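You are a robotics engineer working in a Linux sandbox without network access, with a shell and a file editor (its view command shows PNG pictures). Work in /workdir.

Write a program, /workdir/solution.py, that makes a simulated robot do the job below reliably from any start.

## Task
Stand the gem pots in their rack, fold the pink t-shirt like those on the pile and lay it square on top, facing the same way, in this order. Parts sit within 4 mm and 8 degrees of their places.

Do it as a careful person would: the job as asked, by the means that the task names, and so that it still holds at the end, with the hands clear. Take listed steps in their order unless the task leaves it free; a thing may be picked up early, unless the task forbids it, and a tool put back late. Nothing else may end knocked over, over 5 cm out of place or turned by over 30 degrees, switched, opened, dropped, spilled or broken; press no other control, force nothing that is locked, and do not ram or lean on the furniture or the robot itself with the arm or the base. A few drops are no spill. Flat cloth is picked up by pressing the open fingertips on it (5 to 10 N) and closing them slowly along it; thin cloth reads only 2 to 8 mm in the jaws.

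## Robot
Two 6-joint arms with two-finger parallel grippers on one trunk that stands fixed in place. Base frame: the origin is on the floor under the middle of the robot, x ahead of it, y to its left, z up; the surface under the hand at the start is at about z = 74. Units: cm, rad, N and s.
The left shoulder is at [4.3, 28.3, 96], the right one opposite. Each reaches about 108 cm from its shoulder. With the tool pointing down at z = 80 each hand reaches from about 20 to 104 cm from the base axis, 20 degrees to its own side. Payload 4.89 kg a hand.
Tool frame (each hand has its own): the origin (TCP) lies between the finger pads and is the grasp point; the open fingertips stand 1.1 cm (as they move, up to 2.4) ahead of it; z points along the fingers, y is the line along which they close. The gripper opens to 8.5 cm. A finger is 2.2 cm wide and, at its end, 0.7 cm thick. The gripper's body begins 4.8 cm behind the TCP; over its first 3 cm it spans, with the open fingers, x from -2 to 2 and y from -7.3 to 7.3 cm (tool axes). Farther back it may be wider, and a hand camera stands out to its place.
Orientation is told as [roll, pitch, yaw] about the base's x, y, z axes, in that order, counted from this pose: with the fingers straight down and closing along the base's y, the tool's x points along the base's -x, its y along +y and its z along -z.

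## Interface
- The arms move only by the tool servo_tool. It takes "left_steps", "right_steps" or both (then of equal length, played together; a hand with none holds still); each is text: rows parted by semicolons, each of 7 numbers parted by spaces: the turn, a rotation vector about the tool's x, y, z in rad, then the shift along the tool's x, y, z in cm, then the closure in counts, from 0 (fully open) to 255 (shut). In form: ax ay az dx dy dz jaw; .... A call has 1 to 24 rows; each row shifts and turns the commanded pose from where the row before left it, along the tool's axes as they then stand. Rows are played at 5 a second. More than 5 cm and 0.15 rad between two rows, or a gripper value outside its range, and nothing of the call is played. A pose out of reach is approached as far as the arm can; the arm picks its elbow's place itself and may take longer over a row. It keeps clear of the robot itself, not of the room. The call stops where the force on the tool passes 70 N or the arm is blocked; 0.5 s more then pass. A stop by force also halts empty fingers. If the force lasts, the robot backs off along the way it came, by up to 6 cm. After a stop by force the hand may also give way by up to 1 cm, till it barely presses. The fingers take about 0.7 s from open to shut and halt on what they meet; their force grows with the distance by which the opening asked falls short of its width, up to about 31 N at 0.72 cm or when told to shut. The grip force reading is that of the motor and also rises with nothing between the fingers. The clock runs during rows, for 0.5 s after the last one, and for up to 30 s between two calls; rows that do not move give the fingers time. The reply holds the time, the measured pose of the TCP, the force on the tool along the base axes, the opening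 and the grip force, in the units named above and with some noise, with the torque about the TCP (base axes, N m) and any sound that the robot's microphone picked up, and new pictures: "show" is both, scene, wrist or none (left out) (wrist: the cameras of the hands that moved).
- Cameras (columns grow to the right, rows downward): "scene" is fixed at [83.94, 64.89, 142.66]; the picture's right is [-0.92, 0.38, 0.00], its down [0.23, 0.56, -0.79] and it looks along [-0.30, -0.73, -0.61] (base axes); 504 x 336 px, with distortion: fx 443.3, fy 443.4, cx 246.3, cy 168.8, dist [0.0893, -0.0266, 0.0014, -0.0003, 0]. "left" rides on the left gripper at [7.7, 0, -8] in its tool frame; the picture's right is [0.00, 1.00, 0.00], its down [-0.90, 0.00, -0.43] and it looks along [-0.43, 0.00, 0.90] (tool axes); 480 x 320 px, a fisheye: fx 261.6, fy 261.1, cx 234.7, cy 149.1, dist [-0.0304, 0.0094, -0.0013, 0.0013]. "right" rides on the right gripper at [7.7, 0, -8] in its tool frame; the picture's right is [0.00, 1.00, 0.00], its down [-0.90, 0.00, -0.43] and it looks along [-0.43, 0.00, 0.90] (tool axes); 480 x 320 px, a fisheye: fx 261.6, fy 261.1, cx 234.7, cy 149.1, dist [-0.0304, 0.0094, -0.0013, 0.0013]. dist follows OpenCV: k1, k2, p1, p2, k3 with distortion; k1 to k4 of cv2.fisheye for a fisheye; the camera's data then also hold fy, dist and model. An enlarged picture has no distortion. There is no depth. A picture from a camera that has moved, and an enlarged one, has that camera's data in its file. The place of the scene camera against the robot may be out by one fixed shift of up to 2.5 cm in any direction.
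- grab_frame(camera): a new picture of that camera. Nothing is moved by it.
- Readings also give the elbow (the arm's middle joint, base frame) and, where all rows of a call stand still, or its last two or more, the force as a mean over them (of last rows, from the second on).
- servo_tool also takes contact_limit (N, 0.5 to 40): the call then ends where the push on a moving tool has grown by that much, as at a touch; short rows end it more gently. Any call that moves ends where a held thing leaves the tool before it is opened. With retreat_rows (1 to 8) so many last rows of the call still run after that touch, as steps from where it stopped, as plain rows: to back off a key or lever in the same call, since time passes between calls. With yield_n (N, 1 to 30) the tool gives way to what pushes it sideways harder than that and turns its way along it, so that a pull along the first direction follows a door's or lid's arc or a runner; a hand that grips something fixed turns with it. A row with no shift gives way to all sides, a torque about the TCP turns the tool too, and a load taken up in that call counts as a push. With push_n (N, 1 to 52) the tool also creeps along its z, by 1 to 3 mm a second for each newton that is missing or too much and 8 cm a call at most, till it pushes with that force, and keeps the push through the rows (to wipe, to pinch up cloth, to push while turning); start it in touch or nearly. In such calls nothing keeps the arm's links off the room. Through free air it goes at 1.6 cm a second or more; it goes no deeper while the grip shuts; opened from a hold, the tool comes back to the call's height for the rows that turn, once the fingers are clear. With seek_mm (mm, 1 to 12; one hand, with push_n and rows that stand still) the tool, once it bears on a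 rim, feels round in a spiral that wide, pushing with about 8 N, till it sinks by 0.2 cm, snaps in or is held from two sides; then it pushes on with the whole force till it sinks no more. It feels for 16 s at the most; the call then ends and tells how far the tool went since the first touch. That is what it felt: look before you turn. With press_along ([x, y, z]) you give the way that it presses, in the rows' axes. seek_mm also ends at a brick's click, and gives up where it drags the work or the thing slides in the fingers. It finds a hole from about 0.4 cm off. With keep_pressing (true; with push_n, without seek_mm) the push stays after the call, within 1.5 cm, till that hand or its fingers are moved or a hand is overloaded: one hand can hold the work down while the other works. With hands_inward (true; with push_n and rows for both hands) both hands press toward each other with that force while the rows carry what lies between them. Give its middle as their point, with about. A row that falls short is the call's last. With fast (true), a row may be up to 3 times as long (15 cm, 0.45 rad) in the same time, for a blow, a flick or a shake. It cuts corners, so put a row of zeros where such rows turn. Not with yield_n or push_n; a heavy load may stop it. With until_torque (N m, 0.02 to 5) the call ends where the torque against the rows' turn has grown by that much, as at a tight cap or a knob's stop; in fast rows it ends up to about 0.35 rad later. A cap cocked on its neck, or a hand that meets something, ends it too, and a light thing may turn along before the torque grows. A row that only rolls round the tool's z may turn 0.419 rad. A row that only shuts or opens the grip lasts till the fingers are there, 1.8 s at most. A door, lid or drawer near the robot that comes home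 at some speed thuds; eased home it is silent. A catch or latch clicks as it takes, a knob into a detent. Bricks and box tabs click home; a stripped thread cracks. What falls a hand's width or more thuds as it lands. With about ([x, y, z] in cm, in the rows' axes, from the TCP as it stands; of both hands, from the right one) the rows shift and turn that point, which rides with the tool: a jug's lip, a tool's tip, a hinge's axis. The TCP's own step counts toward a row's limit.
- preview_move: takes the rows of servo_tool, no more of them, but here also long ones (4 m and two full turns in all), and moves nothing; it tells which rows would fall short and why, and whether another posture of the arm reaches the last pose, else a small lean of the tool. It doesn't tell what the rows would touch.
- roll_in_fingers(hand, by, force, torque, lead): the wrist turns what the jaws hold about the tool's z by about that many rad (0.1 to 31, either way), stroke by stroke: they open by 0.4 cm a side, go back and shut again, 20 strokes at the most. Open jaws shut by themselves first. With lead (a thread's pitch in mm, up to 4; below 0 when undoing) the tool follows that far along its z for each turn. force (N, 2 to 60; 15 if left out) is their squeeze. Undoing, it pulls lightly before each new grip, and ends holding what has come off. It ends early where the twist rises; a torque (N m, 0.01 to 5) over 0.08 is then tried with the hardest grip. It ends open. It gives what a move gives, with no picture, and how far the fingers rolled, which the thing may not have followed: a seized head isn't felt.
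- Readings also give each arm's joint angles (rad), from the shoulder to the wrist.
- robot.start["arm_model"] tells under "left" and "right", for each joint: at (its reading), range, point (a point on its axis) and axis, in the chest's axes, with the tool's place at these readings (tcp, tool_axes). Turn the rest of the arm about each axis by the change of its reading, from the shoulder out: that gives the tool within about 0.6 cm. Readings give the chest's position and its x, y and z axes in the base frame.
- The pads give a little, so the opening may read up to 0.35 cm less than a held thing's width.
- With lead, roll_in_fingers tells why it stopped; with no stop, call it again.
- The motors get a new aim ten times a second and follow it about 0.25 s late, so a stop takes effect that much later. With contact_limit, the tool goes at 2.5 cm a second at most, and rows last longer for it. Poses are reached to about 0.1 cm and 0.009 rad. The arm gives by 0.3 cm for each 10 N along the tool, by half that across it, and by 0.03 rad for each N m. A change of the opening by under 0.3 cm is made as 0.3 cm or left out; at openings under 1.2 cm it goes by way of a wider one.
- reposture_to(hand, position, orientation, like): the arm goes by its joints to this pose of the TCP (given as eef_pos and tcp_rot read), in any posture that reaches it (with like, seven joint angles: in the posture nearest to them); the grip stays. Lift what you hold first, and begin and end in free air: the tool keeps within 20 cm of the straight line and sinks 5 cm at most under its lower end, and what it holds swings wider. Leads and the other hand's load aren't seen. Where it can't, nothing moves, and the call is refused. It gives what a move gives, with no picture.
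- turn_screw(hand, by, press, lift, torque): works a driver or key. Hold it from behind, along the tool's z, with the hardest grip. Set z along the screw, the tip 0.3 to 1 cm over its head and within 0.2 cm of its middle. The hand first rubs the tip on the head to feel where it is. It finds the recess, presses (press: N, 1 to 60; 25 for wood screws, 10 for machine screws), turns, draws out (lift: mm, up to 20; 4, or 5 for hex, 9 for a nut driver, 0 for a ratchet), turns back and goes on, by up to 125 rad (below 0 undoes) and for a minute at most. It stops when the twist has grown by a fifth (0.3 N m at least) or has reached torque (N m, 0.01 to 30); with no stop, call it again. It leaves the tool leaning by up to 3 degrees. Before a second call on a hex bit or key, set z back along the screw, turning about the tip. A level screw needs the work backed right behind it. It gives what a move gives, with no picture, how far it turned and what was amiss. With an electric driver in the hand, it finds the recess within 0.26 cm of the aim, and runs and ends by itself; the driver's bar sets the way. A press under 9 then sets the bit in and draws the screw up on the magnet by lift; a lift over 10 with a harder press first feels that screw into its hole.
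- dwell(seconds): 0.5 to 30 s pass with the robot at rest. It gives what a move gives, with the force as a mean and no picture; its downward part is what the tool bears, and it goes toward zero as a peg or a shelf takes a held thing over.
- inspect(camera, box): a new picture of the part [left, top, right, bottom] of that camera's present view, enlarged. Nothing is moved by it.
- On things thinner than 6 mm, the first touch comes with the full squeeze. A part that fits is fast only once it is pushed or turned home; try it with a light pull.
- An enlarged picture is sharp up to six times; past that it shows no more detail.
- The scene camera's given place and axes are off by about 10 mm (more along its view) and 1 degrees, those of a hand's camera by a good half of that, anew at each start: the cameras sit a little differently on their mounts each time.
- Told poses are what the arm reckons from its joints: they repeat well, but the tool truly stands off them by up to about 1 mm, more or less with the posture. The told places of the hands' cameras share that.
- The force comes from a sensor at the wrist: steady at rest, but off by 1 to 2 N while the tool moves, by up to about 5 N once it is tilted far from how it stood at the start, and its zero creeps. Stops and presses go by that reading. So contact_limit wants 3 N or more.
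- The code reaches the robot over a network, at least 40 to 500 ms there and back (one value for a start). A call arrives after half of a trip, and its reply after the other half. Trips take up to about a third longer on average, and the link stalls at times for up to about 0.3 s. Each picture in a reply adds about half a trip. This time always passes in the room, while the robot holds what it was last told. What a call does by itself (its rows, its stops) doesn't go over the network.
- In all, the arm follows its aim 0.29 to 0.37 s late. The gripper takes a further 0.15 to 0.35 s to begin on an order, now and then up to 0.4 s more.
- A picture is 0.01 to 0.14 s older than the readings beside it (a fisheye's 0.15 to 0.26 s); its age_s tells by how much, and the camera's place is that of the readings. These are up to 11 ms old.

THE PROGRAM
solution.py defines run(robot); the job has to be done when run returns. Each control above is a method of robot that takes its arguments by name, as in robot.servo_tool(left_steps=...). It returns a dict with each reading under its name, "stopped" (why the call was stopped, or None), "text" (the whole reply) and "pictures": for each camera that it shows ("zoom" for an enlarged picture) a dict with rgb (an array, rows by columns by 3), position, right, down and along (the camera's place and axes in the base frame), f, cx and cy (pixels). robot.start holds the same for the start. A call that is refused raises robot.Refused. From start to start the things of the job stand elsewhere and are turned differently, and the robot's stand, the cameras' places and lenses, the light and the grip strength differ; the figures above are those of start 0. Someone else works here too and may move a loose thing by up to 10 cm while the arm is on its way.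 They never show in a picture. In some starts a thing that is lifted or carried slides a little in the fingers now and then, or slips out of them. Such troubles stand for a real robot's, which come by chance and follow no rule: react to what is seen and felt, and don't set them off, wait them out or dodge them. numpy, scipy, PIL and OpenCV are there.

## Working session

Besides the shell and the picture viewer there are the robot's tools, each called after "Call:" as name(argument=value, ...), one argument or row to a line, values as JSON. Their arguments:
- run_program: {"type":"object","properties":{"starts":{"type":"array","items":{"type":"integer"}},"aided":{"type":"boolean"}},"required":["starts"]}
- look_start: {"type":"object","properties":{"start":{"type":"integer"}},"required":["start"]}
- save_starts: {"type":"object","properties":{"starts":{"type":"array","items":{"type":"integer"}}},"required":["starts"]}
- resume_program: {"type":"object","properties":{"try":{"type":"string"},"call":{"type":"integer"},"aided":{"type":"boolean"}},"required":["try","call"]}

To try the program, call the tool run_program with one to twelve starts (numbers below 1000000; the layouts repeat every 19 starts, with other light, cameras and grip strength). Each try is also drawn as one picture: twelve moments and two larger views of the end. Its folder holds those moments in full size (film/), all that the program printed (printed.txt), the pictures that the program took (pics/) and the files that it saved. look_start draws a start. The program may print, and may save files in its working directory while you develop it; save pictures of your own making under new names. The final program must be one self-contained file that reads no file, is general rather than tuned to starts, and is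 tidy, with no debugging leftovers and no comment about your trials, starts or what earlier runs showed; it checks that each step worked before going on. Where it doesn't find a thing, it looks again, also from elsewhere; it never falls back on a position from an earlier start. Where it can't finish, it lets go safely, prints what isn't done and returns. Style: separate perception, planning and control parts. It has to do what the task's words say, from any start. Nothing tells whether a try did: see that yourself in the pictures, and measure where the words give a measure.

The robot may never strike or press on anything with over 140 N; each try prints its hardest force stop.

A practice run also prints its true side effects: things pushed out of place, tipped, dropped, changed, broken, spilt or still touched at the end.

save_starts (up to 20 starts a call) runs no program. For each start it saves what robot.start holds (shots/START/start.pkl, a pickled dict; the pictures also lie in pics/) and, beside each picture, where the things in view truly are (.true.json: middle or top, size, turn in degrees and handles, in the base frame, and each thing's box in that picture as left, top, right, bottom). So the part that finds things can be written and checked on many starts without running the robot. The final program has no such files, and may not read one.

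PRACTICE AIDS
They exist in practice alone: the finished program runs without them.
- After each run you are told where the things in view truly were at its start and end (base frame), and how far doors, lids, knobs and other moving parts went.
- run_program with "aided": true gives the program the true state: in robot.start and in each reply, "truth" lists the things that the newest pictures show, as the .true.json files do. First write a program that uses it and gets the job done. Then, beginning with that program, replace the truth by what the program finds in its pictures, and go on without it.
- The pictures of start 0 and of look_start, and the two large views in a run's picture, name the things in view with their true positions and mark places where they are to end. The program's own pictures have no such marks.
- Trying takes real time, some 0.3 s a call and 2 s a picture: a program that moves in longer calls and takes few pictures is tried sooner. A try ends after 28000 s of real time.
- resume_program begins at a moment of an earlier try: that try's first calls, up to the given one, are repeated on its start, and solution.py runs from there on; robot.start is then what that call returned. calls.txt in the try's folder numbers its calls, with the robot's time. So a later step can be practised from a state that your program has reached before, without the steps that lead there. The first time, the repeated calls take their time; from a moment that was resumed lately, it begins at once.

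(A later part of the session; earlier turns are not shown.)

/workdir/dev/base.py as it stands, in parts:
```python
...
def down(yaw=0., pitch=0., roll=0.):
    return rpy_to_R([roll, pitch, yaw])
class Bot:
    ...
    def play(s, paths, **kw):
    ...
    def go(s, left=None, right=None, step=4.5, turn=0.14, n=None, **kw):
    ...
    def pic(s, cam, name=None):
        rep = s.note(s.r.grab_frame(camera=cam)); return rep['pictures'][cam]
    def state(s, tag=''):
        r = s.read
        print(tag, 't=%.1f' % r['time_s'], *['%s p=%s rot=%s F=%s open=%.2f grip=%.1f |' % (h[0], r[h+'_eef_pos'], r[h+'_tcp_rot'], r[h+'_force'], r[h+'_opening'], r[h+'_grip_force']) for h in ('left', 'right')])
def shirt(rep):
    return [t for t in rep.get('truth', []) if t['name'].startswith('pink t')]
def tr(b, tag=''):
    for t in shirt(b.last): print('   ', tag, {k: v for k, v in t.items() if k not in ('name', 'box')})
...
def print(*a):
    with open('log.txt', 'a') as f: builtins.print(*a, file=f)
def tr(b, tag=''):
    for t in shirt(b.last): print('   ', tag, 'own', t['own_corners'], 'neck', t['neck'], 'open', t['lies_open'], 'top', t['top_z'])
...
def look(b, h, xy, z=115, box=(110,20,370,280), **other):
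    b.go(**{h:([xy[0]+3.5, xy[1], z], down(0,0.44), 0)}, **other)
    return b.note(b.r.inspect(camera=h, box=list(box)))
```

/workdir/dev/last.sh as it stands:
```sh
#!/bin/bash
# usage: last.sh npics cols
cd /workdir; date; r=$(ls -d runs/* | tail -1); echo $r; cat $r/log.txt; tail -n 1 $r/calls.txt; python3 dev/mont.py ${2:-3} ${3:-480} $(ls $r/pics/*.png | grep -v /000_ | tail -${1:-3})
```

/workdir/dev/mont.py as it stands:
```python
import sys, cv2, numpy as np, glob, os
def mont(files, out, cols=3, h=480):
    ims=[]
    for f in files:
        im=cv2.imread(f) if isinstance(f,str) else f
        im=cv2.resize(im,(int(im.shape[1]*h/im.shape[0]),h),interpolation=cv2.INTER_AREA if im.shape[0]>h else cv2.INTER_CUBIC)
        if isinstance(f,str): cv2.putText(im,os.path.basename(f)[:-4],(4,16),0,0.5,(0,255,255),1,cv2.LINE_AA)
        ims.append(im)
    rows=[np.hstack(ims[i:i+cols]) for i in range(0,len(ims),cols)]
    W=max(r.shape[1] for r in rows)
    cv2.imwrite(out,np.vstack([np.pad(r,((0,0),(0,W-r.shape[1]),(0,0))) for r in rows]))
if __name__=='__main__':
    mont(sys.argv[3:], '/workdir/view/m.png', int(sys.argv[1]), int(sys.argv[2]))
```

View /workdir/view/m.png

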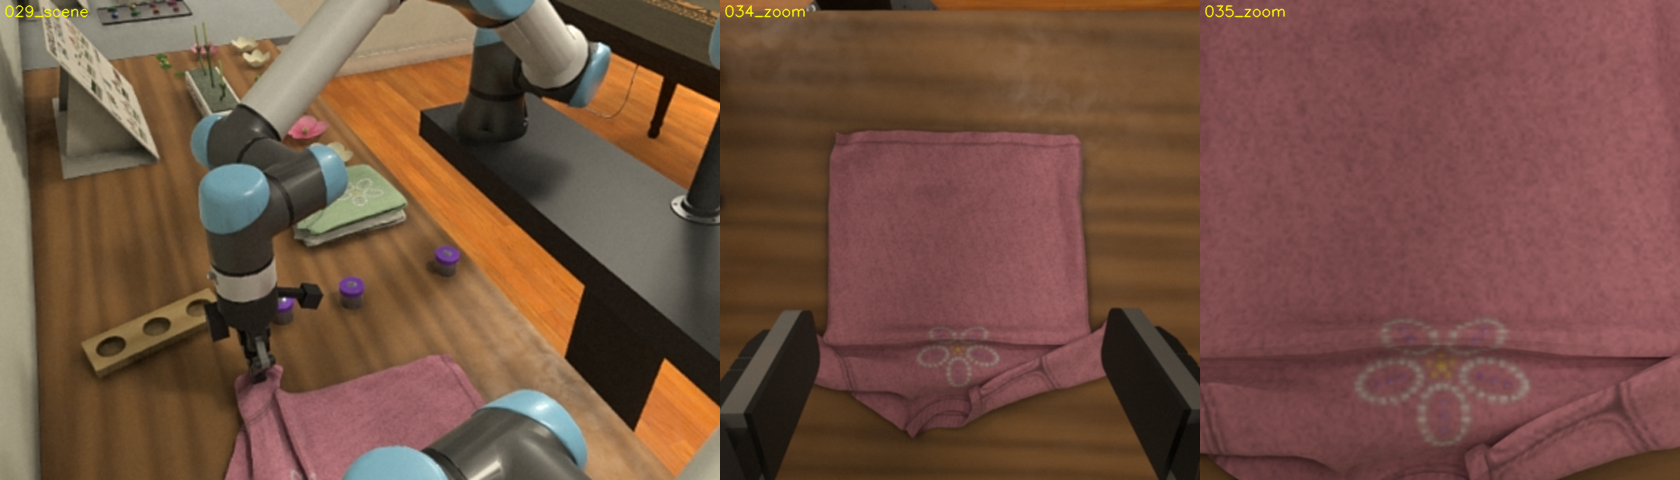

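```bash
cd /workdir && cat >> dev/base.py <<'EOF'
def J(o): return int(round(255 * (1 - o / 8.5)))
def pinch2(b, T, opening=4., push=7., z0=78., rows=4, hover=86):
    j = J(opening)
    b.go(**{h: ([x, y, hover], down(yaw), j) for h, (x, y, yaw) in T.items()})
    b.go(**{h: ([x, y, z0], down(yaw), j) for h, (x, y, yaw) in T.items()}); b.state('above')
    b.play({h: [(b.p[h], b.R[h], j)] * 5 + [(b.p[h], b.R[h], int(j + (255 - j) * k / rows)) for k in range(1, rows + 1)] + [(b.p[h], b.R[h], 255)] for h in T}, push_n=push); b.state('pinched')
    print(b.last['text'][:300].split('time_s')[0])
EOF
cat > /tmp/exp.py <<'EOF'

def run(robot):
    b = Bot(robot)
    t=time.time()
    pinch2(b, {'left':(47.6,36.3,-np.pi/2), 'right':(46.5,10.8,np.pi/2)}, z0=77.3)
    def both(x,z,n=None,w=25.8,**k): return b.go(left=([x,23+w/2,z],), right=([x,23-w/2,z],), n=n, **k)
    both(48,84,show='wrist')
    both(58,120,show='scene'); tr(b); b.state()
    both(40,120); tr(b); b.state()
    both(40,115); tr(b)
    P=[(40+k*3.1,114-k*3.05) for k in range(1,13)]+[(79,77.5)]
    b.play({'left':[([x,23+12.9,z],b.R['left'],255) for x,z in P],'right':[([x,23-12.9,z],b.R['right'],255) for x,z in P]},show='scene'); tr(b); b.state()
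    b.go(left=(None,None,120), right=(None,None,120), n=3)
    both(79,86)
    look(b,'left',(62,22),z=114,box=(100,0,380,230),right=([55,-25,110],down(0,0.44))); tr(b)
    print(time.time()-t)
EOF
cat dev/base.py /tmp/exp.py > solution.py
```

```text
(no output)
```

Call:
resume_program(
  try="runs/007_start0",
  call=25,
  aided=true,
)

```text
start 0: the program crashed; ended at 93 s after 8 calls; force stops 0; side effects: gem tee is still touched; picture: runs/008_start0/film.png
truly, at the start (base frame, cm): pot rack middle [83.2, -12.9, 74.8], turned 13.0 degrees; gem pot middle [35.7, -8.8, 75.9], turned -45.0 degrees; gem pot middle [53.6, -7.8, 75.9], turned -96.0 degrees; gem pot middle [65.0, -8.9, 75.9], turned 172.0 degrees; pink t-shirt middle [51.3, 19.5, 76.6], its own corners (two of the hem, then the upper outer ends) [[52.9, 18.6, 74.1], [50.4, 24.8, 74.1], [48.8, 28.7, 74.5], [56.7, 11.3, 74.1]], the middle of its top edge [52.9, 30.9, 74.1], 24% lying open; folded green t-shirt middle [45.5, -32.7, 77.1], turned -86.0 degrees; folded white t-shirt middle [46.7, -32.1, 75.0], turned -89.0 degrees; wide petal ring middle [55.8, -51.7, 75.1], turned -90.0 degrees; wide petal ring middle [40.8, -51.7, 75.1], turned -80.0 degrees
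truly, at the end (base frame, cm): pot rack middle [83.2, -12.9, 74.8], turned 13.0 degrees; gem pot middle [35.7, -8.8, 75.9], turned -45.0 degrees; gem pot middle [53.6, -7.8, 75.9], turned -96.0 degrees; gem pot middle [65.0, -8.9, 75.9], turned 172.0 degrees; pink t-shirt middle [40.2, 22.4, 92.1], its own corners (two of the hem, then the upper outer ends) [[39.5, 37.8, 113.9], [40.0, 8.6, 112.4], [39.1, 3.8, 79.2], [39.1, 39.9, 79.0]], the middle of its top edge [38.8, 22.1, 74.2], 15% lying open
truly, parts that move: light switch rocker turns from -7 (shut) to 7 (open) degrees: 7 at the start, 7 to 7 on the way, 7 at the end
Traceback (most recent call last):
  File "solution.py", line 99, in run
    b.play({'left':[([x,23+12.9,z],b.R['left'],255) for x,z in P],'right':[([x,23-12.9,z],b.R['right'],255) for x,z in P]},show='scene'); tr(b); b.state()
    ~~~~~~^^^^^^^^^^^^^^^^^^^^^^^^^^^^^^^^^^^^^^^^^^^^^^^^^^^^^^^^^^^^^^^^^^^^^^^^^^^^^^^^^^^^^^^^^^^^^^^^^^^^^^^^^^^^^^^^^^^^^^^^^^^^^^
  File "solution.py", line 32, in play
    rep = s.note(s.r.servo_tool(**args, **k))
                 ~~~~~~~~~~~~~~^^^^^^^^^^^^^
Refused: row 1 steps farther than a row can; nothing moved
```

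```bash
/workdir/dev/last.sh 5 3 400
```

```text
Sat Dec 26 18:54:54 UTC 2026
runs/008_start0
above t=70.0 l [47.6, 36.3, 77.4] F[-0.6, 0.1, 0.9] o4.05 g0 | r [46.7, 10.8, 77.3] F[0.1, -0.4, 0.6] o4.17 g0 |
pinched t=83.4 l [47.7, 36.3, 76.6] F[0.3, -1.0, 6.5] o0.41 g11 | r [46.8, 10.9, 76.6] F[-1.0, 1.4, 6.9] o0.32 g18 |

     own [[57.5, 37.8, 118.9], [58.0, 8.7, 117.3], [57.1, 3.5, 84.1], [64.0, 42.4, 85.6]] neck [57.6, 22.5, 77.0] open 0.15 top 119.2
 t=88.8 l [58.1, 36.0, 119.7] F[-0.3, 0.5, -0.5] o0.41 g11 | r [58.2, 10.1, 119.6] F[-0.4, -0.2, 0.4] o0.27 g31 |
     own [[39.4, 37.8, 118.9], [40.0, 8.6, 117.4], [33.6, 4.2, 84.8], [36.1, 39.5, 84.1]] neck [32.2, 21.9, 77.7] open 0.2 top 119.3
 t=90.9 l [40.1, 35.9, 119.7] F[-0.2, -0.1, 0.4] o0.41 g10 | r [40.2, 10.0, 119.7] F[0.0, 0.1, 0.1] o0.27 g31 |
     own [[39.5, 37.8, 113.9], [40.0, 8.6, 112.4], [37.8, 4.3, 79.3], [40.6, 39.0, 78.8]] neck [38.6, 22.1, 74.2] open 0.15 top 114.3
32 92.4 s servo_tool
```

View /workdir/view/m.png

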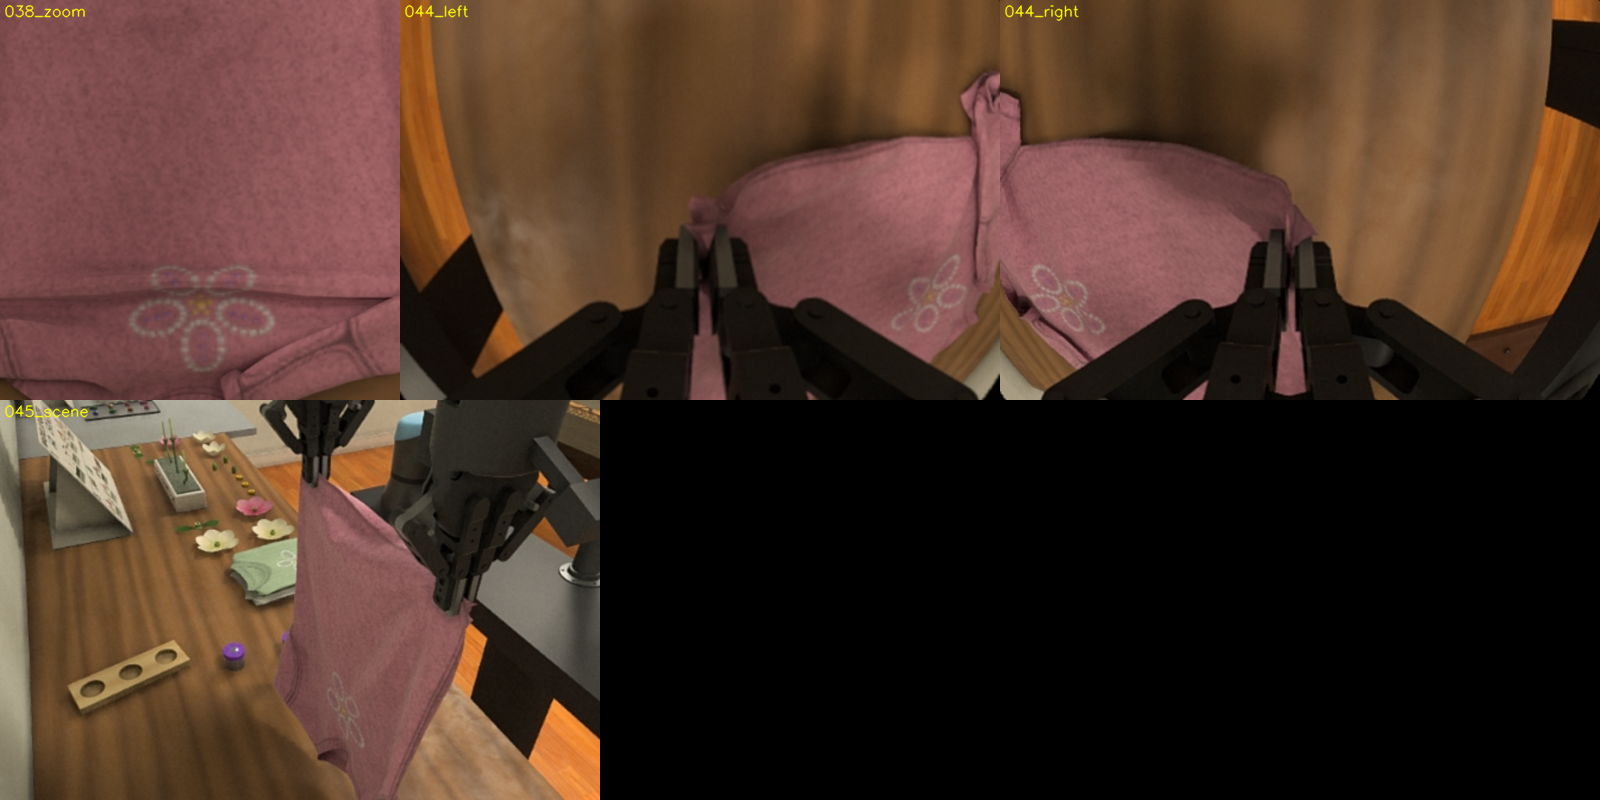

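```bash
cd /workdir && cat >> dev/base.py <<'EOF'
def path(b, W, step=4.7, turn=0.14, **kw):
    """W: dict hand -> list of (p, R or None, jaw or None); subdivides."""
    out = {h: [] for h in W}; cur = {h: (b.p[h], b.R[h], b.jaw[h]) for h in W}
    for i in range(len(next(iter(W.values())))):
        m = 1; nx = {}
        for h in W:
            w = list(W[h][i]) + [None, None]; p, R, j = cur[h]
            q = np.array(w[0], float) if w[0] is not None else p; Q = w[1] if w[1] is not None else R; k = w[2] if w[2] is not None else j
            a = Rot.from_matrix(R.T @ Q).as_rotvec(); nx[h] = q, Q, k, a
            m = max(m, int(np.ceil(np.linalg.norm(q - p) / step)), int(np.ceil(np.linalg.norm(a) / turn)))
        for h in W:
            p, R, j = cur[h]; q, Q, k, a = nx[h]
            out[h] += [(p + (q - p) * s / m, R @ Rot.from_rotvec(a * s / m).as_matrix(), round(j + (k - j) * s / m)) for s in range(1, m + 1)]
            cur[h] = q, Q, k
    return b.play(out, **kw)
EOF
cat > /tmp/exp.py <<'EOF'

def run(robot):
    b = Bot(robot)
    t=time.time()
    P=[(38,119.7),(39,116)]+[(39+k*3.1,116-k*3.1) for k in range(1,13)]+[(80,77.3)]
    path(b,{'left':[([x,23+12.9,z],) for x,z in P],'right':[([x,23-12.9,z],) for x,z in P]},show='scene'); tr(b); b.state()
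    path(b,{h:[(None,None,J(3)),(b.p[h]+[0,0,8],)] for h in b.p}); b.state()
    look(b,'left',(62,22),z=114,box=(100,0,380,230),right=([55,-25,110],down(0,0.44))); tr(b)
    print(time.time()-t)
EOF
cat dev/base.py /tmp/exp.py > solution.py
```

```text
(no output)
```

Call:
resume_program(
  try="runs/008_start0",
  call=31,
  aided=true,
)

```text
start 0: the program ran to its end; ended at 102 s after 4 calls; force stops 0; side effects: none; picture: runs/009_start0/film.png
truly, at the start (base frame, cm): pot rack middle [83.2, -12.9, 74.8], turned 13.0 degrees; gem pot middle [35.7, -8.8, 75.9], turned -45.0 degrees; gem pot middle [53.6, -7.8, 75.9], turned -96.0 degrees; gem pot middle [65.0, -8.9, 75.9], turned 172.0 degrees; pink t-shirt middle [51.3, 19.5, 76.6], its own corners (two of the hem, then the upper outer ends) [[52.9, 18.6, 74.1], [50.4, 24.8, 74.1], [48.8, 28.7, 74.5], [56.7, 11.3, 74.1]], the middle of its top edge [52.9, 30.9, 74.1], 24% lying open; folded green t-shirt middle [45.5, -32.7, 77.1], turned -86.0 degrees; folded white t-shirt middle [46.7, -32.1, 75.0], turned -89.0 degrees; wide petal ring middle [55.8, -51.7, 75.1], turned -90.0 degrees; wide petal ring middle [40.8, -51.7, 75.1], turned -80.0 degrees
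truly, at the end (base frame, cm): pot rack middle [83.2, -12.9, 74.8], turned 13.0 degrees; gem pot middle [35.7, -8.8, 75.9], turned -45.0 degrees; gem pot middle [53.6, -7.8, 75.9], turned -96.0 degrees; gem pot middle [65.0, -8.9, 75.9], turned 172.0 degrees; pink t-shirt middle [60.7, 22.4, 74.5], its own corners (two of the hem, then the upper outer ends) [[79.3, 38.0, 76.4], [78.8, 8.9, 76.2], [49.6, -0.6, 74.5], [49.2, 45.3, 75.1]], the middle of its top edge [40.6, 22.0, 74.2], 90% lying open; folded green t-shirt middle [45.5, -32.7, 77.1], turned -86.0 degrees; folded white t-shirt middle [46.7, -32.1, 75.0], turned -89.0 degrees; wide petal ring middle [55.8, -51.7, 75.1], turned -90.0 degrees
```

```bash
/workdir/dev/last.sh 2 2 600
```

```text
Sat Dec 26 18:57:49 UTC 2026
runs/009_start0
     own [[79.3, 37.7, 76.5], [79.7, 8.8, 75.0], [49.6, -0.6, 74.6], [49.2, 45.3, 75.1]] neck [40.6, 22.0, 74.2] open 0.89 top 76.9
 t=95.0 l [79.9, 35.8, 77.3] F[0.1, -0.3, 0.9] o0.41 g11 | r [79.9, 10.1, 77.2] F[-1.1, 0.1, 1.3] o0.32 g31 |
 t=97.5 l [80.0, 35.8, 85.2] F[0.2, 0.5, 0.6] o2.99 g0 | r [80.0, 10.2, 85.1] F[-1.0, 0.4, 0.0] o2.99 g0 |
     own [[79.3, 38.0, 76.4], [78.8, 8.9, 76.2], [49.6, -0.6, 74.5], [49.2, 45.3, 75.1]] neck [40.6, 22.0, 74.2] open 0.9 top 77.0
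29.79181146621704
35 101.3 s inspect
```

View /workdir/view/m.png

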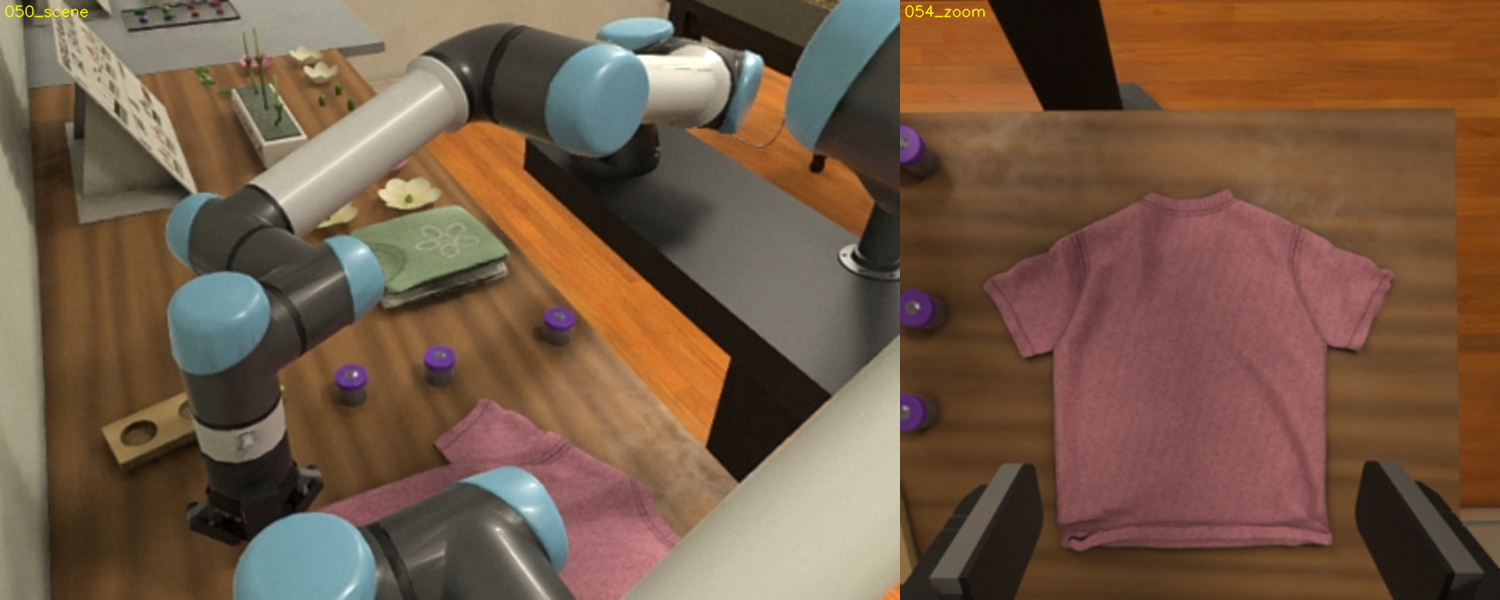

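```bash
cd /workdir && cat > dev/vis.py <<'EOF'
import json, cv2, numpy as np
def load(path):
    d=json.load(open(path[:-4]+'.json')); d={k:(np.array(v) if isinstance(v,list) else v) for k,v in d.items()}
    d['rgb']=cv2.imread(path)[:,:,::-1].copy(); return d
def project(c,P):
    d=np.asarray(P,float)-c['position']; x=d@c['right']; y=d@c['down']; z=d@c['along']
    if c.get('model')=='fisheye':
        r=np.hypot(x,y)+1e-9; th=np.arctan2(r,z); k=c['dist']; td=th*(1+k[0]*th**2+k[1]*th**4+k[2]*th**6+k[3]*th**8); a,b=x/r*td,y/r*td
    else:
        a,b=x/z,y/z
        if 'dist' in c:
            k=c['dist']; r2=a*a+b*b; g=1+k[0]*r2+k[1]*r2*r2
            a,b=a*g+2*k[2]*a*b+k[3]*(r2+2*a*a),b*g+k[2]*(r2+2*b*b)+2*k[3]*a*b
    return np.stack([c['cx']+c['f']*a,c['cy']+c.get('fy',c['f'])*b],-1)
def ortho(c,x0,x1,y0,y1,z=74.4,s=10,grid=True):
    X,Y=np.meshgrid(np.arange(x0,x1,1/s),np.arange(y0,y1,1/s),indexing='ij')
    uv=project(c,np.stack([X,Y,X*0+z],-1)).astype(np.float32)
    im=cv2.remap(c['rgb'],uv[...,0],uv[...,1],cv2.INTER_LINEAR)[:,:,::-1].copy()
    if grid:
        for x in range(int(np.ceil(x0/5)*5),int(x1),5):
            cv2.putText(im,str(x),(0,int((x-x0)*s)+4),0,0.35,(0,255,255),1)
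            for y in range(int(np.ceil(y0/5)*5),int(y1),5): cv2.circle(im,(int((y-y0)*s),int((x-x0)*s)),1,(0,255,255),-1)
        for y in range(int(np.ceil(y0/5)*5),int(y1),5): cv2.putText(im,str(y),(int((y-y0)*s)-6,10),0,0.35,(0,255,255),1)
    return im
EOF
python3 -c "
import sys; sys.path.insert(0,'dev')
from vis import *
c=load('runs/009_start0/pics/054_zoom.png')
a=ortho(c,35,87,-5,52,s=14)
p=load('runs/003_start0/pics/005_zoom.png')
b=ortho(p,30,62,-48,-16,z=78,s=22.75)
cv2.imwrite('view/m.png',np.hstack([a,b[:a.shape[0]]]))
"
cat >> dev/base.py <<'EOF'
def stretch(h, p, R):
    s = 1 if h == 'left' else -1
    q = np.array(p, float) - 24.2 * R[:, 2] - [6, 42 * s, 96]
    r = np.hypot(q[0], q[1]); az = np.arctan2(q[1], q[0]) + s * np.arcsin(13.4 / r)
    a = np.array([np.cos(az), np.sin(az), 0]); n = np.array([-a[1], a[0], 0])
    ax = np.cross(R[:, 2], n); ax /= np.linalg.norm(ax)
    return np.hypot(q @ a - 10 * (ax @ a), q[2] - 10 * ax[2])
def reachable(h, tip, R, lim=79.5):
    """TCP pose for a fingertip point, leaning outward as far as needed"""
    s = 1 if h == 'left' else -1
    out = np.array([tip[0] - 6, tip[1] - 42 * s, 0.]); out /= np.linalg.norm(out)
    for t in np.arange(0, 0.8, 0.02):
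        Q = Rot.from_rotvec(np.cross(out, [0, 0, 1]) * t).as_matrix() @ R
        p = np.array(tip, float) - 2.4 * Q[:, 2]
        if stretch(h, p, Q) < lim: break
    return p, Q
def lean(R, d, t):
    """lean the fingers by t toward horizontal direction d"""
    return Rot.from_rotvec(np.cross([d[0], d[1], 0], [0, 0, 1]) * t).as_matrix() @ R
def tippath(b, W, **kw):
    return path(b, {h: [(*reachable(h, w[0], w[1]), w[2]) for w in P] for h, P in W.items()}, **kw)
def fastpinch(b, T, opening=3.5, z=74.0, hover=82):
    j = J(opening)
    tippath(b, {h: [([x, y, hover], down(yaw), j), ([x, y, 76], down(yaw), j), ([x, y, 74.8], down(yaw), j), ([x, y, z], down(yaw), j)] for h, (x, y, yaw) in T.items()}); b.state('down')
    tippath(b, {h: [([x, y, z + 0.02 * k], down(yaw), int(j + (255 - j) * k / 4)) for k in range(1, 5)] + [([x, y, z + 0.1], down(yaw), 255)] for h, (x, y, yaw) in T.items()}); b.state('closed')
EOF
```

```text
(no output)
```

View /workdir/view/m.png

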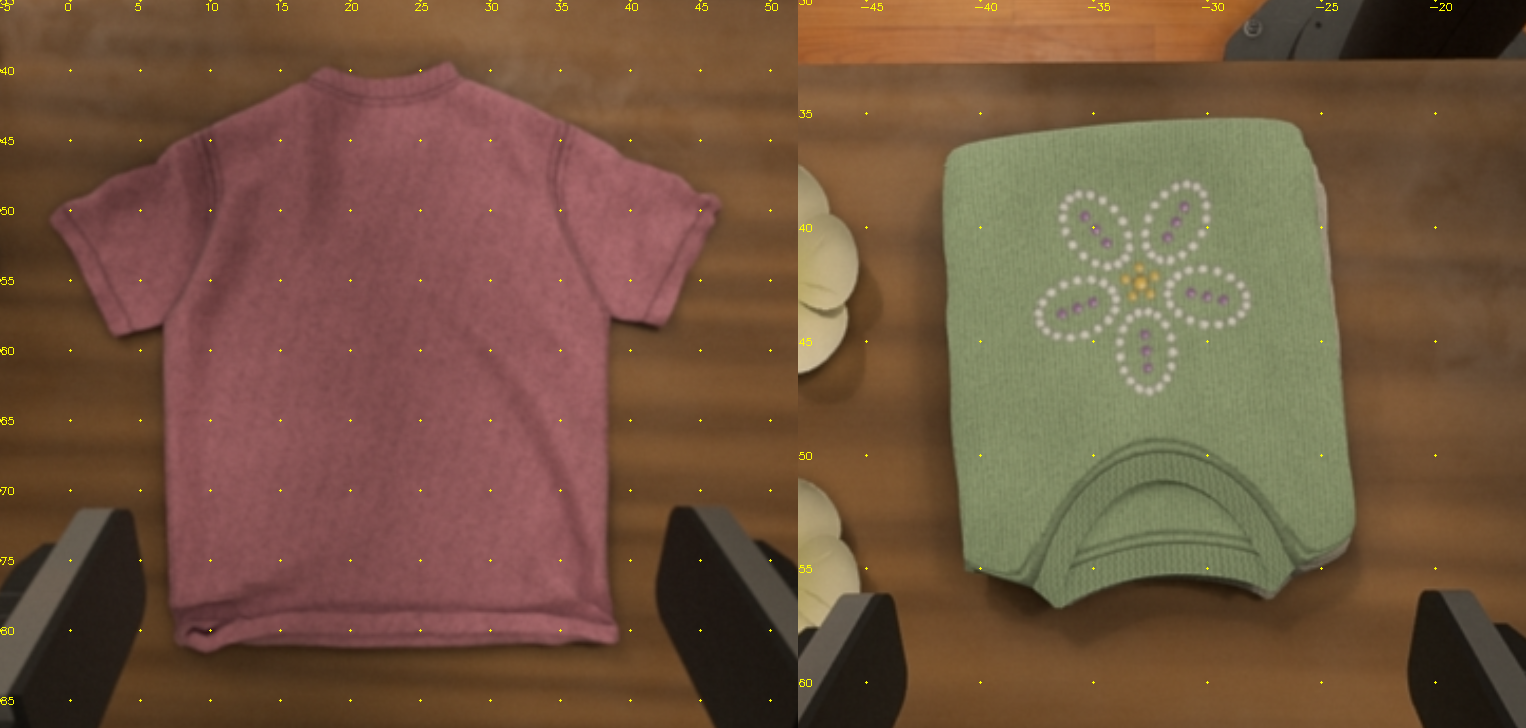

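```bash
cd /workdir && cat >> dev/base.py <<'EOF'
def fold(b, G, line, normal, n=8, height=0.8, zend=75.2, extra=0.0, wipe=3., **kw):
    """G: hand -> (x,y,yaw). normal: direction of travel"""
    nrm = np.array(normal, float); W = {}; ends = {}
    for h, (x, y, yaw) in G.items():
        p = np.array([x, y]); r = (np.array(line) - p) @ nrm; W[h] = []
        for k in range(1, n + 1):
            a = np.pi * k / n
            q = p + nrm * (r * (1 - np.cos(a)) + extra * k / n)
            W[h].append(([q[0], q[1], 74.2 + (zend - 74.2) * k / n + height * r * np.sin(a)], down(yaw), 255))
        ends[h] = W[h][-1]
    tippath(b, W, **kw); b.state('folded'); tr(b)
    up = np.array([0, 0, 1.]); d = np.array([*nrm, 0])
    tippath(b, {h: [(e[0], e[1], J(2.5)), (e[0]+up*0.01, e[1], J(2.5)), (e[0]+up*0.02, e[1], J(2.5)), (e[0] + d * wipe/2+up*0.3, e[1], J(2.5)), (e[0] + d * wipe+up*0.5, e[1], J(2.5)), (e[0] + d * wipe + up * 8, e[1], J(2.5))] for h, e in ends.items()}); b.state('released')
EOF
cat > /tmp/exp.py <<'EOF'

def run(robot):
    b = Bot(robot)
    t=time.time()
    b.go(left=([75,18,95],down(0)), right=([50,-10,95],down(0)))
    G={'left':(77.5,8.2,0),'right':(52.6,1.2,0)}
    fastpinch(b,G)
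    fold(b,G,(60,13.4),(0,1),show='scene')
    b.go(right=([50,-5,95],down(0)))
    look(b,'left',(62,22),z=114,box=(100,0,380,230),right=([50,-20,100],)); tr(b)
    print(time.time()-t)
EOF
cat dev/base.py /tmp/exp.py > solution.py
```

```text
(no output)
```

Call:
resume_program(
  try="runs/009_start0",
  call=35,
  aided=true,
)

```text
start 0: the program ran to its end; ended at 122 s after 8 calls; force stops 0; side effects: none; picture: runs/010_start0/film.png
truly, at the start (base frame, cm): pot rack middle [83.2, -12.9, 74.8], turned 13.0 degrees; gem pot middle [35.7, -8.8, 75.9], turned -45.0 degrees; gem pot middle [53.6, -7.8, 75.9], turned -96.0 degrees; gem pot middle [65.0, -8.9, 75.9], turned 172.0 degrees; pink t-shirt middle [51.3, 19.5, 76.6], its own corners (two of the hem, then the upper outer ends) [[52.9, 18.6, 74.1], [50.4, 24.8, 74.1], [48.8, 28.7, 74.5], [56.7, 11.3, 74.1]], the middle of its top edge [52.9, 30.9, 74.1], 24% lying open; folded green t-shirt middle [45.5, -32.7, 77.1], turned -86.0 degrees; folded white t-shirt middle [46.7, -32.1, 75.0], turned -89.0 degrees; wide petal ring middle [55.8, -51.7, 75.1], turned -90.0 degrees; wide petal ring middle [40.8, -51.7, 75.1], turned -80.0 degrees
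truly, at the end (base frame, cm): pot rack middle [83.2, -12.9, 74.8], turned 13.0 degrees; gem pot middle [35.7, -8.8, 75.9], turned -45.0 degrees; gem pot middle [53.6, -7.8, 75.9], turned -96.0 degrees; gem pot middle [65.0, -8.9, 75.9], turned 172.0 degrees; pink t-shirt middle [60.9, 25.3, 74.6], its own corners (two of the hem, then the upper outer ends) [[79.6, 37.4, 76.4], [81.6, 19.8, 75.0], [50.3, 27.4, 76.2], [49.6, 45.3, 75.1]], the middle of its top edge [41.0, 21.6, 74.3], 68% lying open; folded green t-shirt middle [45.5, -32.7, 77.1], turned -86.0 degrees; folded white t-shirt middle [46.7, -32.1, 75.0], turned -89.0 degrees; wide petal ring middle [55.8, -51.7, 75.1], turned -90.0 degrees; wide petal ring middle [40.8, -51.7, 75.1], turned -80.0 degrees
```

```bash
/workdir/dev/last.sh 2 2 600
```

```text
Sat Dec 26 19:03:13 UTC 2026
runs/010_start0
down t=106.8 l [77.6, 8.0, 76.6] F[-1.0, -0.5, 2.8] o3.49 g0 | r [52.6, 1.1, 76.6] F[-0.6, 0.3, 5.6] o3.25 g1 |
closed t=110.3 l [77.6, 8.1, 76.7] F[-0.2, 0.3, 3.6] o0.24 g25 | r [52.6, 1.1, 76.6] F[0.3, 0.6, 4.9] o0.36 g19 |
folded t=113.3 l [77.6, 18.5, 77.6] F[-0.2, 0.4, 1.5] o0.24 g25 | r [52.5, 25.5, 77.5] F[-0.2, -0.1, 0.7] o0.36 g19 |
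     own [[79.7, 37.4, 76.4], [81.0, 19.8, 75.1], [50.2, 24.7, 76.4], [49.6, 45.3, 75.1]] neck [41.0, 21.6, 74.3] open 0.68 top 77.1
released t=116.5 l [77.5, 21.5, 85.6] F[0.3, -0.3, 0.5] o2.57 g0 | r [52.5, 28.5, 85.4] F[-0.6, -0.2, -0.2] o2.48 g0 |
     own [[79.6, 37.4, 76.4], [81.6, 19.8, 75.0], [50.3, 27.4, 76.2], [49.6, 45.3, 75.1]] neck [41.0, 21.6, 74.3] open 0.68 top 77.0
77.90343427658081
43 122.0 s inspect
```

View /workdir/view/m.png

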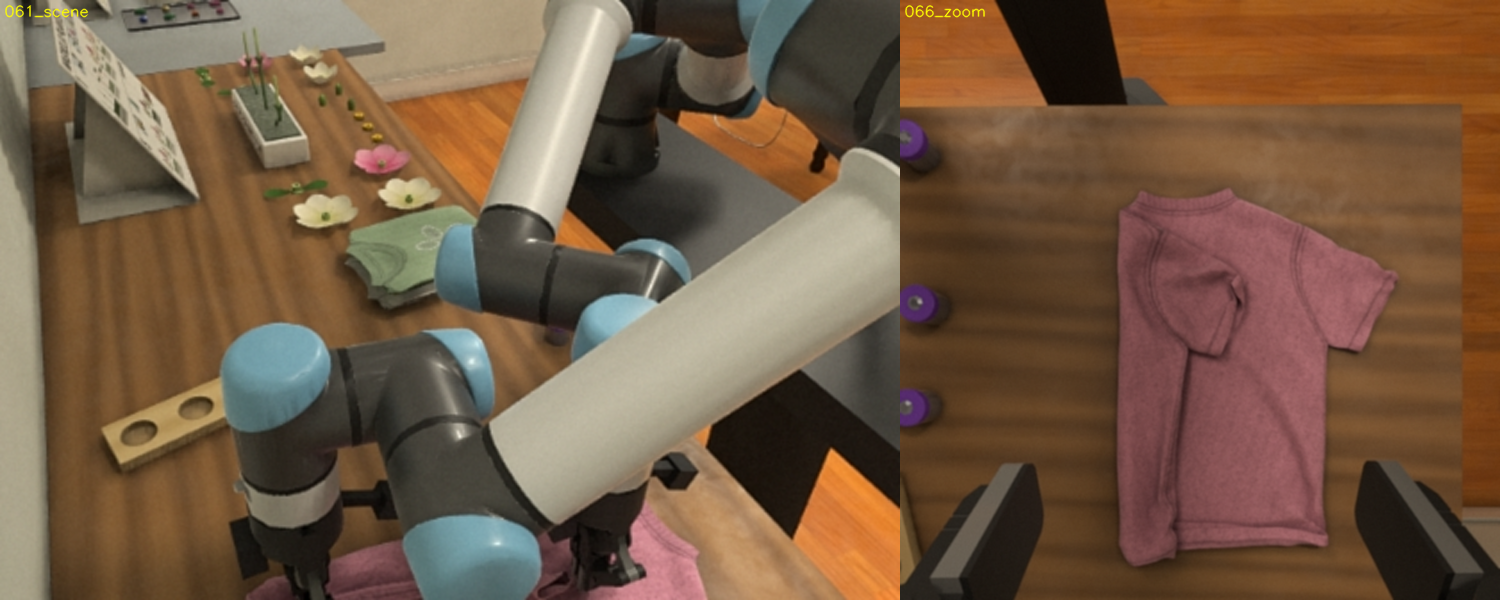

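```bash
cd /workdir && cat > /tmp/exp.py <<'EOF'

def run(robot):
    b = Bot(robot)
    t=time.time()
    G={'left':(53.2,43.4,0)}
    fastpinch(b,G,z=73.95)
    fold(b,G,(60,32.6),(0,-1))
    look(b,'left',(62,22),z=114,box=(100,0,380,230)); tr(b)
    c=shirt(b.last)[0]['own_corners'][0]
    G={'left':(c[0]-1.8,c[1]-0.3,0)}
    fastpinch(b,G,z=73.95)
    fold(b,G,(60,32.4),(0,-1))
    look(b,'left',(62,22),z=114,box=(100,0,380,230)); tr(b)
    print(time.time()-t)
EOF
cat dev/base.py /tmp/exp.py > solution.py
```

```text
(no output)
```

Call:
resume_program(
  try="runs/010_start0",
  call=43,
  aided=true,
)

```text
start 0: the program ran to its end; ended at 158 s after 12 calls; force stops 0; side effects: none; picture: runs/011_start0/film.png
truly, at the start (base frame, cm): pot rack middle [83.2, -12.9, 74.8], turned 13.0 degrees; gem pot middle [35.7, -8.8, 75.9], turned -45.0 degrees; gem pot middle [53.6, -7.8, 75.9], turned -96.0 degrees; gem pot middle [65.0, -8.9, 75.9], turned 172.0 degrees; pink t-shirt middle [51.3, 19.5, 76.6], its own corners (two of the hem, then the upper outer ends) [[52.9, 18.6, 74.1], [50.4, 24.8, 74.1], [48.8, 28.7, 74.5], [56.7, 11.3, 74.1]], the middle of its top edge [52.9, 30.9, 74.1], 24% lying open; folded green t-shirt middle [45.5, -32.7, 77.1], turned -86.0 degrees; folded white t-shirt middle [46.7, -32.1, 75.0], turned -89.0 degrees; wide petal ring middle [55.8, -51.7, 75.1], turned -90.0 degrees; wide petal ring middle [40.8, -51.7, 75.1], turned -80.0 degrees
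truly, at the end (base frame, cm): pot rack middle [83.2, -12.9, 74.8], turned 13.0 degrees; gem pot middle [35.7, -8.8, 75.9], turned -45.0 degrees; gem pot middle [53.6, -7.8, 75.9], turned -96.0 degrees; gem pot middle [65.0, -8.9, 75.9], turned 172.0 degrees; pink t-shirt middle [60.9, 23.3, 74.9], its own corners (two of the hem, then the upper outer ends) [[79.1, 25.5, 76.2], [81.4, 20.5, 74.8], [50.7, 27.8, 76.0], [51.1, 19.2, 76.6]], the middle of its top edge [41.1, 22.3, 74.2], 48% lying open; folded green t-shirt middle [45.5, -32.7, 77.1], turned -86.0 degrees; folded white t-shirt middle [46.7, -32.1, 75.0], turned -89.0 degrees; wide petal ring middle [55.8, -51.7, 75.1], turned -90.0 degrees; wide petal ring middle [40.8, -51.7, 75.1], turned -80.0 degrees
```

```bash
cd /workdir; cat > dev/orth.py <<'EOF'
import sys,glob; sys.path.insert(0,'/workdir/dev')
from vis import *
from mont import mont
n=int(sys.argv[1]); box=[float(v) for v in sys.argv[2:6]]; z=float(sys.argv[6]) if len(sys.argv)>6 else 74.6
r=sorted(glob.glob('/workdir/runs/*'))[-1]
fs=sorted(glob.glob(r+'/pics/*zoom.png'))[-n:]
s=560/(box[1]-box[0])
mont([ortho(load(f),*box,z=z,s=s) for f in fs],'/workdir/view/m.png',3,560)
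EOF
dev/last.sh 1; python3 dev/orth.py 2 35 87 0 50
```

```text
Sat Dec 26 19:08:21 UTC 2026
runs/011_start0
down t=126.0 l [53.2, 43.5, 76.5] F[-0.5, 1.1, 3.3] o3.55 g0 | r [50.0, -20.0, 100.0] F[0.2, 0.5, 0.3] o2.48 g0 |
closed t=129.9 l [53.3, 43.4, 76.6] F[-1.2, -0.3, 5.6] o0.32 g29 | r [50.0, -20.0, 100.0] F[0.3, 0.7, 0.3] o2.48 g0 |
folded t=132.6 l [53.1, 21.9, 77.6] F[-0.1, 0.5, 1.3] o0.32 g28 | r [50.0, -20.0, 100.0] F[0.2, 0.2, 0.9] o2.48 g0 |
     own [[77.0, 37.3, 76.2], [81.4, 20.0, 75.0], [50.5, 27.0, 76.2], [49.8, 22.8, 76.4]] neck [41.1, 22.3, 74.2] open 0.5 top 78.4
released t=135.4 l [53.1, 18.9, 85.6] F[0.1, -0.3, 0.0] o2.52 g0 | r [50.0, -20.0, 100.0] F[-0.3, 0.6, 0.7] o2.48 g0 |
     own [[77.1, 37.3, 76.1], [81.4, 20.0, 75.0], [50.5, 27.5, 76.0], [50.4, 18.9, 76.7]] neck [41.1, 22.3, 74.2] open 0.51 top 78.3
down t=142.0 l [75.3, 37.1, 76.6] F[-1.4, 0.7, 5.4] o3.52 g0 | r [50.0, -20.1, 100.0] F[-0.3, -0.2, -0.3] o2.48 g0 |
closed t=149.5 l [75.4, 37.0, 76.7] F[0.4, -0.6, 5.6] o0.24 g12 | r [50.0, -20.1, 100.0] F[-0.6, 0.2, -0.3] o2.48 g0 |
folded t=152.1 l [75.3, 27.8, 77.6] F[0.0, 1.0, 1.1] o0.24 g12 | r [50.0, -20.1, 100.0] F[-0.3, -0.3, -0.1] o2.48 g0 |
     own [[77.5, 27.6, 78.1], [81.3, 20.5, 74.9], [50.7, 27.8, 76.0], [51.1, 19.2, 76.6]] neck [41.1, 22.3, 74.2] open 0.48 top 78.3
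released t=154.9 l [75.2, 24.9, 85.6] F[0.2, 0.4, -0.5] o2.52 g0 | r [50.0, -20.0, 100.0] F[-1.3, 0.7, -0.6] o2.48 g0 |
     own [[79.1, 25.5, 76.2], [81.4, 20.5, 74.8], [50.7, 27.8, 76.0], [51.1, 19.2, 76.6]] neck [41.1, 22.3, 74.2] open 0.48 top 78.3
122.7073347568512
55 157.8 s inspect
```

View /workdir/view/m.png

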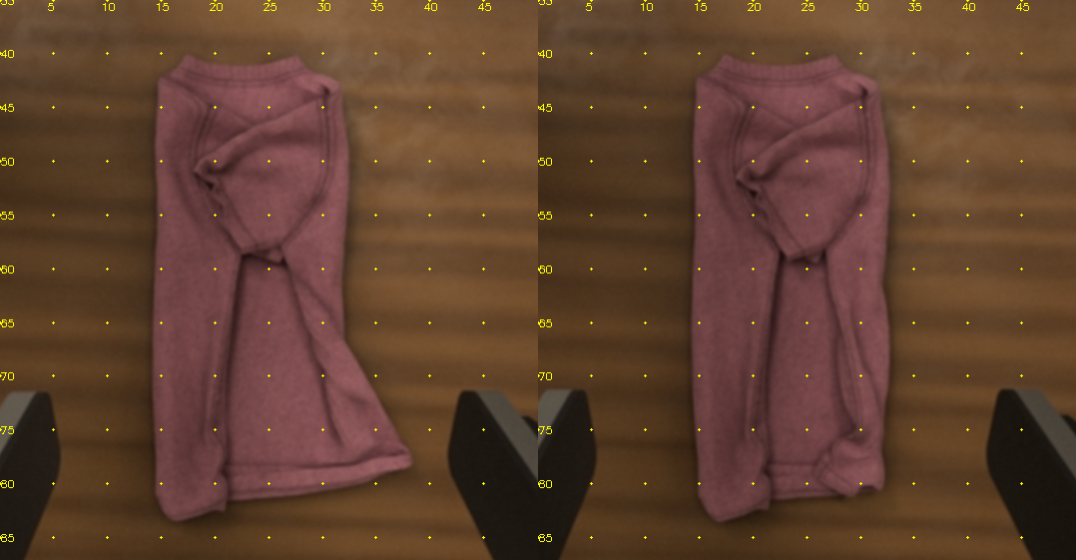

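```bash
cd /workdir && cat > /tmp/exp.py <<'EOF'

def run(robot):
    b = Bot(robot)
    t=time.time()
    G={'left':(44.0,30.3,-np.pi/2),'right':(43.6,16.3,np.pi/2)}
    b.go(left=([45,36,95],down(-np.pi/2)), right=([45,10,95],down(np.pi/2)))
    fastpinch(b,G,opening=4.5,z=74.05)
    def both(P,**k): 
        tippath(b,{h:[([x,y+s*7.1,z],down(-s*np.pi/2),255) for x,y,z in P] for h,s in (('left',1),('right',-1))},**k); b.state(); tr(b)
    both([(46,23.3,80),(52,23.3,92),(62,23.3,108),(66,23.3,119)],show='scene')
    both([(60,0,122),(55,-32.3,122),(55,-32.3,121.9),(55,-32.3,121.8)],show='scene',step=3)
    both([(55,-32.3,117),(52,-32.3,113.5),(35,-32.3,98),(38,-32.3,96),(46,-32.3,91),(52,-32.3,85),(54,-32.3,80.5)],show='scene',step=3)
    up=np.array([0,0,1.]); d=np.array([1.,0,0])
    path(b,{h:[(None,None,J(3)),(b.p[h]+d*3,),(b.p[h]+d*3+up*10,)] for h in b.p})
    look(b,'right',(46,-32),z=105,box=(110,10,370,250),left=([55,10,105],)); tr(b); print(shirt(b.last))
    b.pic('scene')
    print(time.time()-t)
EOF
cat dev/base.py /tmp/exp.py > solution.py
```

```text
(no output)
```

Call:
resume_program(
  try="runs/011_start0",
  call=55,
  aided=true,
)

```text
start 0: the program ran to its end; ended at 191 s after 10 calls; force stops 0; side effects: none; picture: runs/012_start0/film.png
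truly, at the start (base frame, cm): pot rack middle [83.2, -12.9, 74.8], turned 13.0 degrees; gem pot middle [35.7, -8.8, 75.9], turned -45.0 degrees; gem pot middle [53.6, -7.8, 75.9], turned -96.0 degrees; gem pot middle [65.0, -8.9, 75.9], turned 172.0 degrees; pink t-shirt middle [51.3, 19.5, 76.6], its own corners (two of the hem, then the upper outer ends) [[52.9, 18.6, 74.1], [50.4, 24.8, 74.1], [48.8, 28.7, 74.5], [56.7, 11.3, 74.1]], the middle of its top edge [52.9, 30.9, 74.1], 24% lying open; folded green t-shirt middle [45.5, -32.7, 77.1], turned -86.0 degrees; folded white t-shirt middle [46.7, -32.1, 75.0], turned -89.0 degrees; wide petal ring middle [55.8, -51.7, 75.1], turned -90.0 degrees; wide petal ring middle [40.8, -51.7, 75.1], turned -80.0 degrees
truly, at the end (base frame, cm): pot rack middle [83.2, -12.9, 74.8], turned 13.0 degrees; gem pot middle [35.7, -8.8, 75.9], turned -45.0 degrees; gem pot middle [53.6, -7.8, 75.9], turned -96.0 degrees; gem pot middle [65.0, -8.9, 75.9], turned 172.0 degrees; pink t-shirt middle [49.0, -33.0, 79.6], its own corners (two of the hem, then the upper outer ends) [[59.7, -28.2, 75.5], [59.8, -38.7, 75.6], [47.6, -28.7, 79.8], [51.3, -34.0, 78.7]], the middle of its top edge [58.4, -33.7, 80.4], 25% lying open; folded green t-shirt middle [45.5, -32.7, 77.1], turned -86.0 degrees; folded white t-shirt middle [46.7, -32.1, 75.0], turned -89.0 degrees; wide petal ring middle [55.8, -51.7, 75.1], turned -90.0 degrees; wide petal ring middle [40.8, -51.7, 75.1], turned -80.0 degrees; leaf pair middle [57.8, -63.0, 74.6], turned 0.0 degrees
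```

```bash
/workdir/dev/last.sh 5 3 420
```

```text
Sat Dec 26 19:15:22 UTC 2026
runs/012_start0
down t=163.9 l [44.0, 30.3, 76.6] F[-0.2, -0.3, 4.6] o4.56 g0 | r [43.6, 16.3, 76.6] F[-1.1, 0.0, 5.3] o4.49 g1 |
closed t=168.8 l [44.0, 30.4, 76.8] F[0.5, -0.3, 7.9] o0.41 g31 | r [43.7, 16.4, 76.8] F[0.6, 0.7, 6.7] o0.48 g31 |
 t=172.4 l [66.0, 30.3, 121.4] F[-0.9, -0.3, -0.1] o0.41 g31 | r [65.6, 15.7, 121.2] F[0.1, 1.5, 0.0] o0.44 g31 |
     own [[70.9, 24.2, 80.7], [68.5, 19.8, 80.5], [67.4, 27.4, 112.4], [70.5, 19.9, 113.5]] neck [65.1, 22.1, 119.2] open 0.08 top 120.7
 t=178.0 l [54.6, -24.7, 123.8] F[0.8, -0.8, 0.1] o0.41 g30 | r [55.1, -39.4, 124.2] F[-0.1, 0.6, 0.3] o0.44 g31 |
     own [[59.5, -33.4, 83.7], [58.0, -36.8, 83.3], [55.8, -28.4, 114.9], [59.4, -35.7, 116.8]] neck [54.0, -33.3, 122.1] open 0.08 top 123.7
 t=183.8 l [54.1, -25.1, 82.7] F[0.0, -1.4, 1.0] o0.41 g30 | r [54.0, -39.4, 82.9] F[0.1, 1.1, 1.9] o0.44 g31 |
     own [[60.0, -28.0, 76.2], [59.9, -38.5, 76.0], [47.7, -28.7, 79.8], [51.3, -34.0, 78.6]] neck [53.0, -33.4, 81.0] open 0.24 top 83.8
     own [[59.7, -28.2, 75.5], [59.8, -38.7, 75.6], [47.6, -28.7, 79.8], [51.3, -34.0, 78.7]] neck [58.4, -33.7, 80.4] open 0.25 top 83.7
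[{'name': 'pink t-shirt', 'centre': [49.0, -33.0, 79.6], 'corners': [[40.3, -23.9, 79.9], [41.0, -39.2, 80.7], [59.1, -42.0, 75.8], [58.7, -24.4, 76.9]], 'top_z': 83.7, 'own_corners': [[59.7, -28.2, 75.5], [59.8, -38.7, 75.6], [47.6, -28.7, 79.8], [51.3, -34.0, 78.7]], 'lies_open': 0.25, 'neck': [58.4, -33.7, 80.4]}]
204.50816679000854
65 190.9 s grab_frame
```

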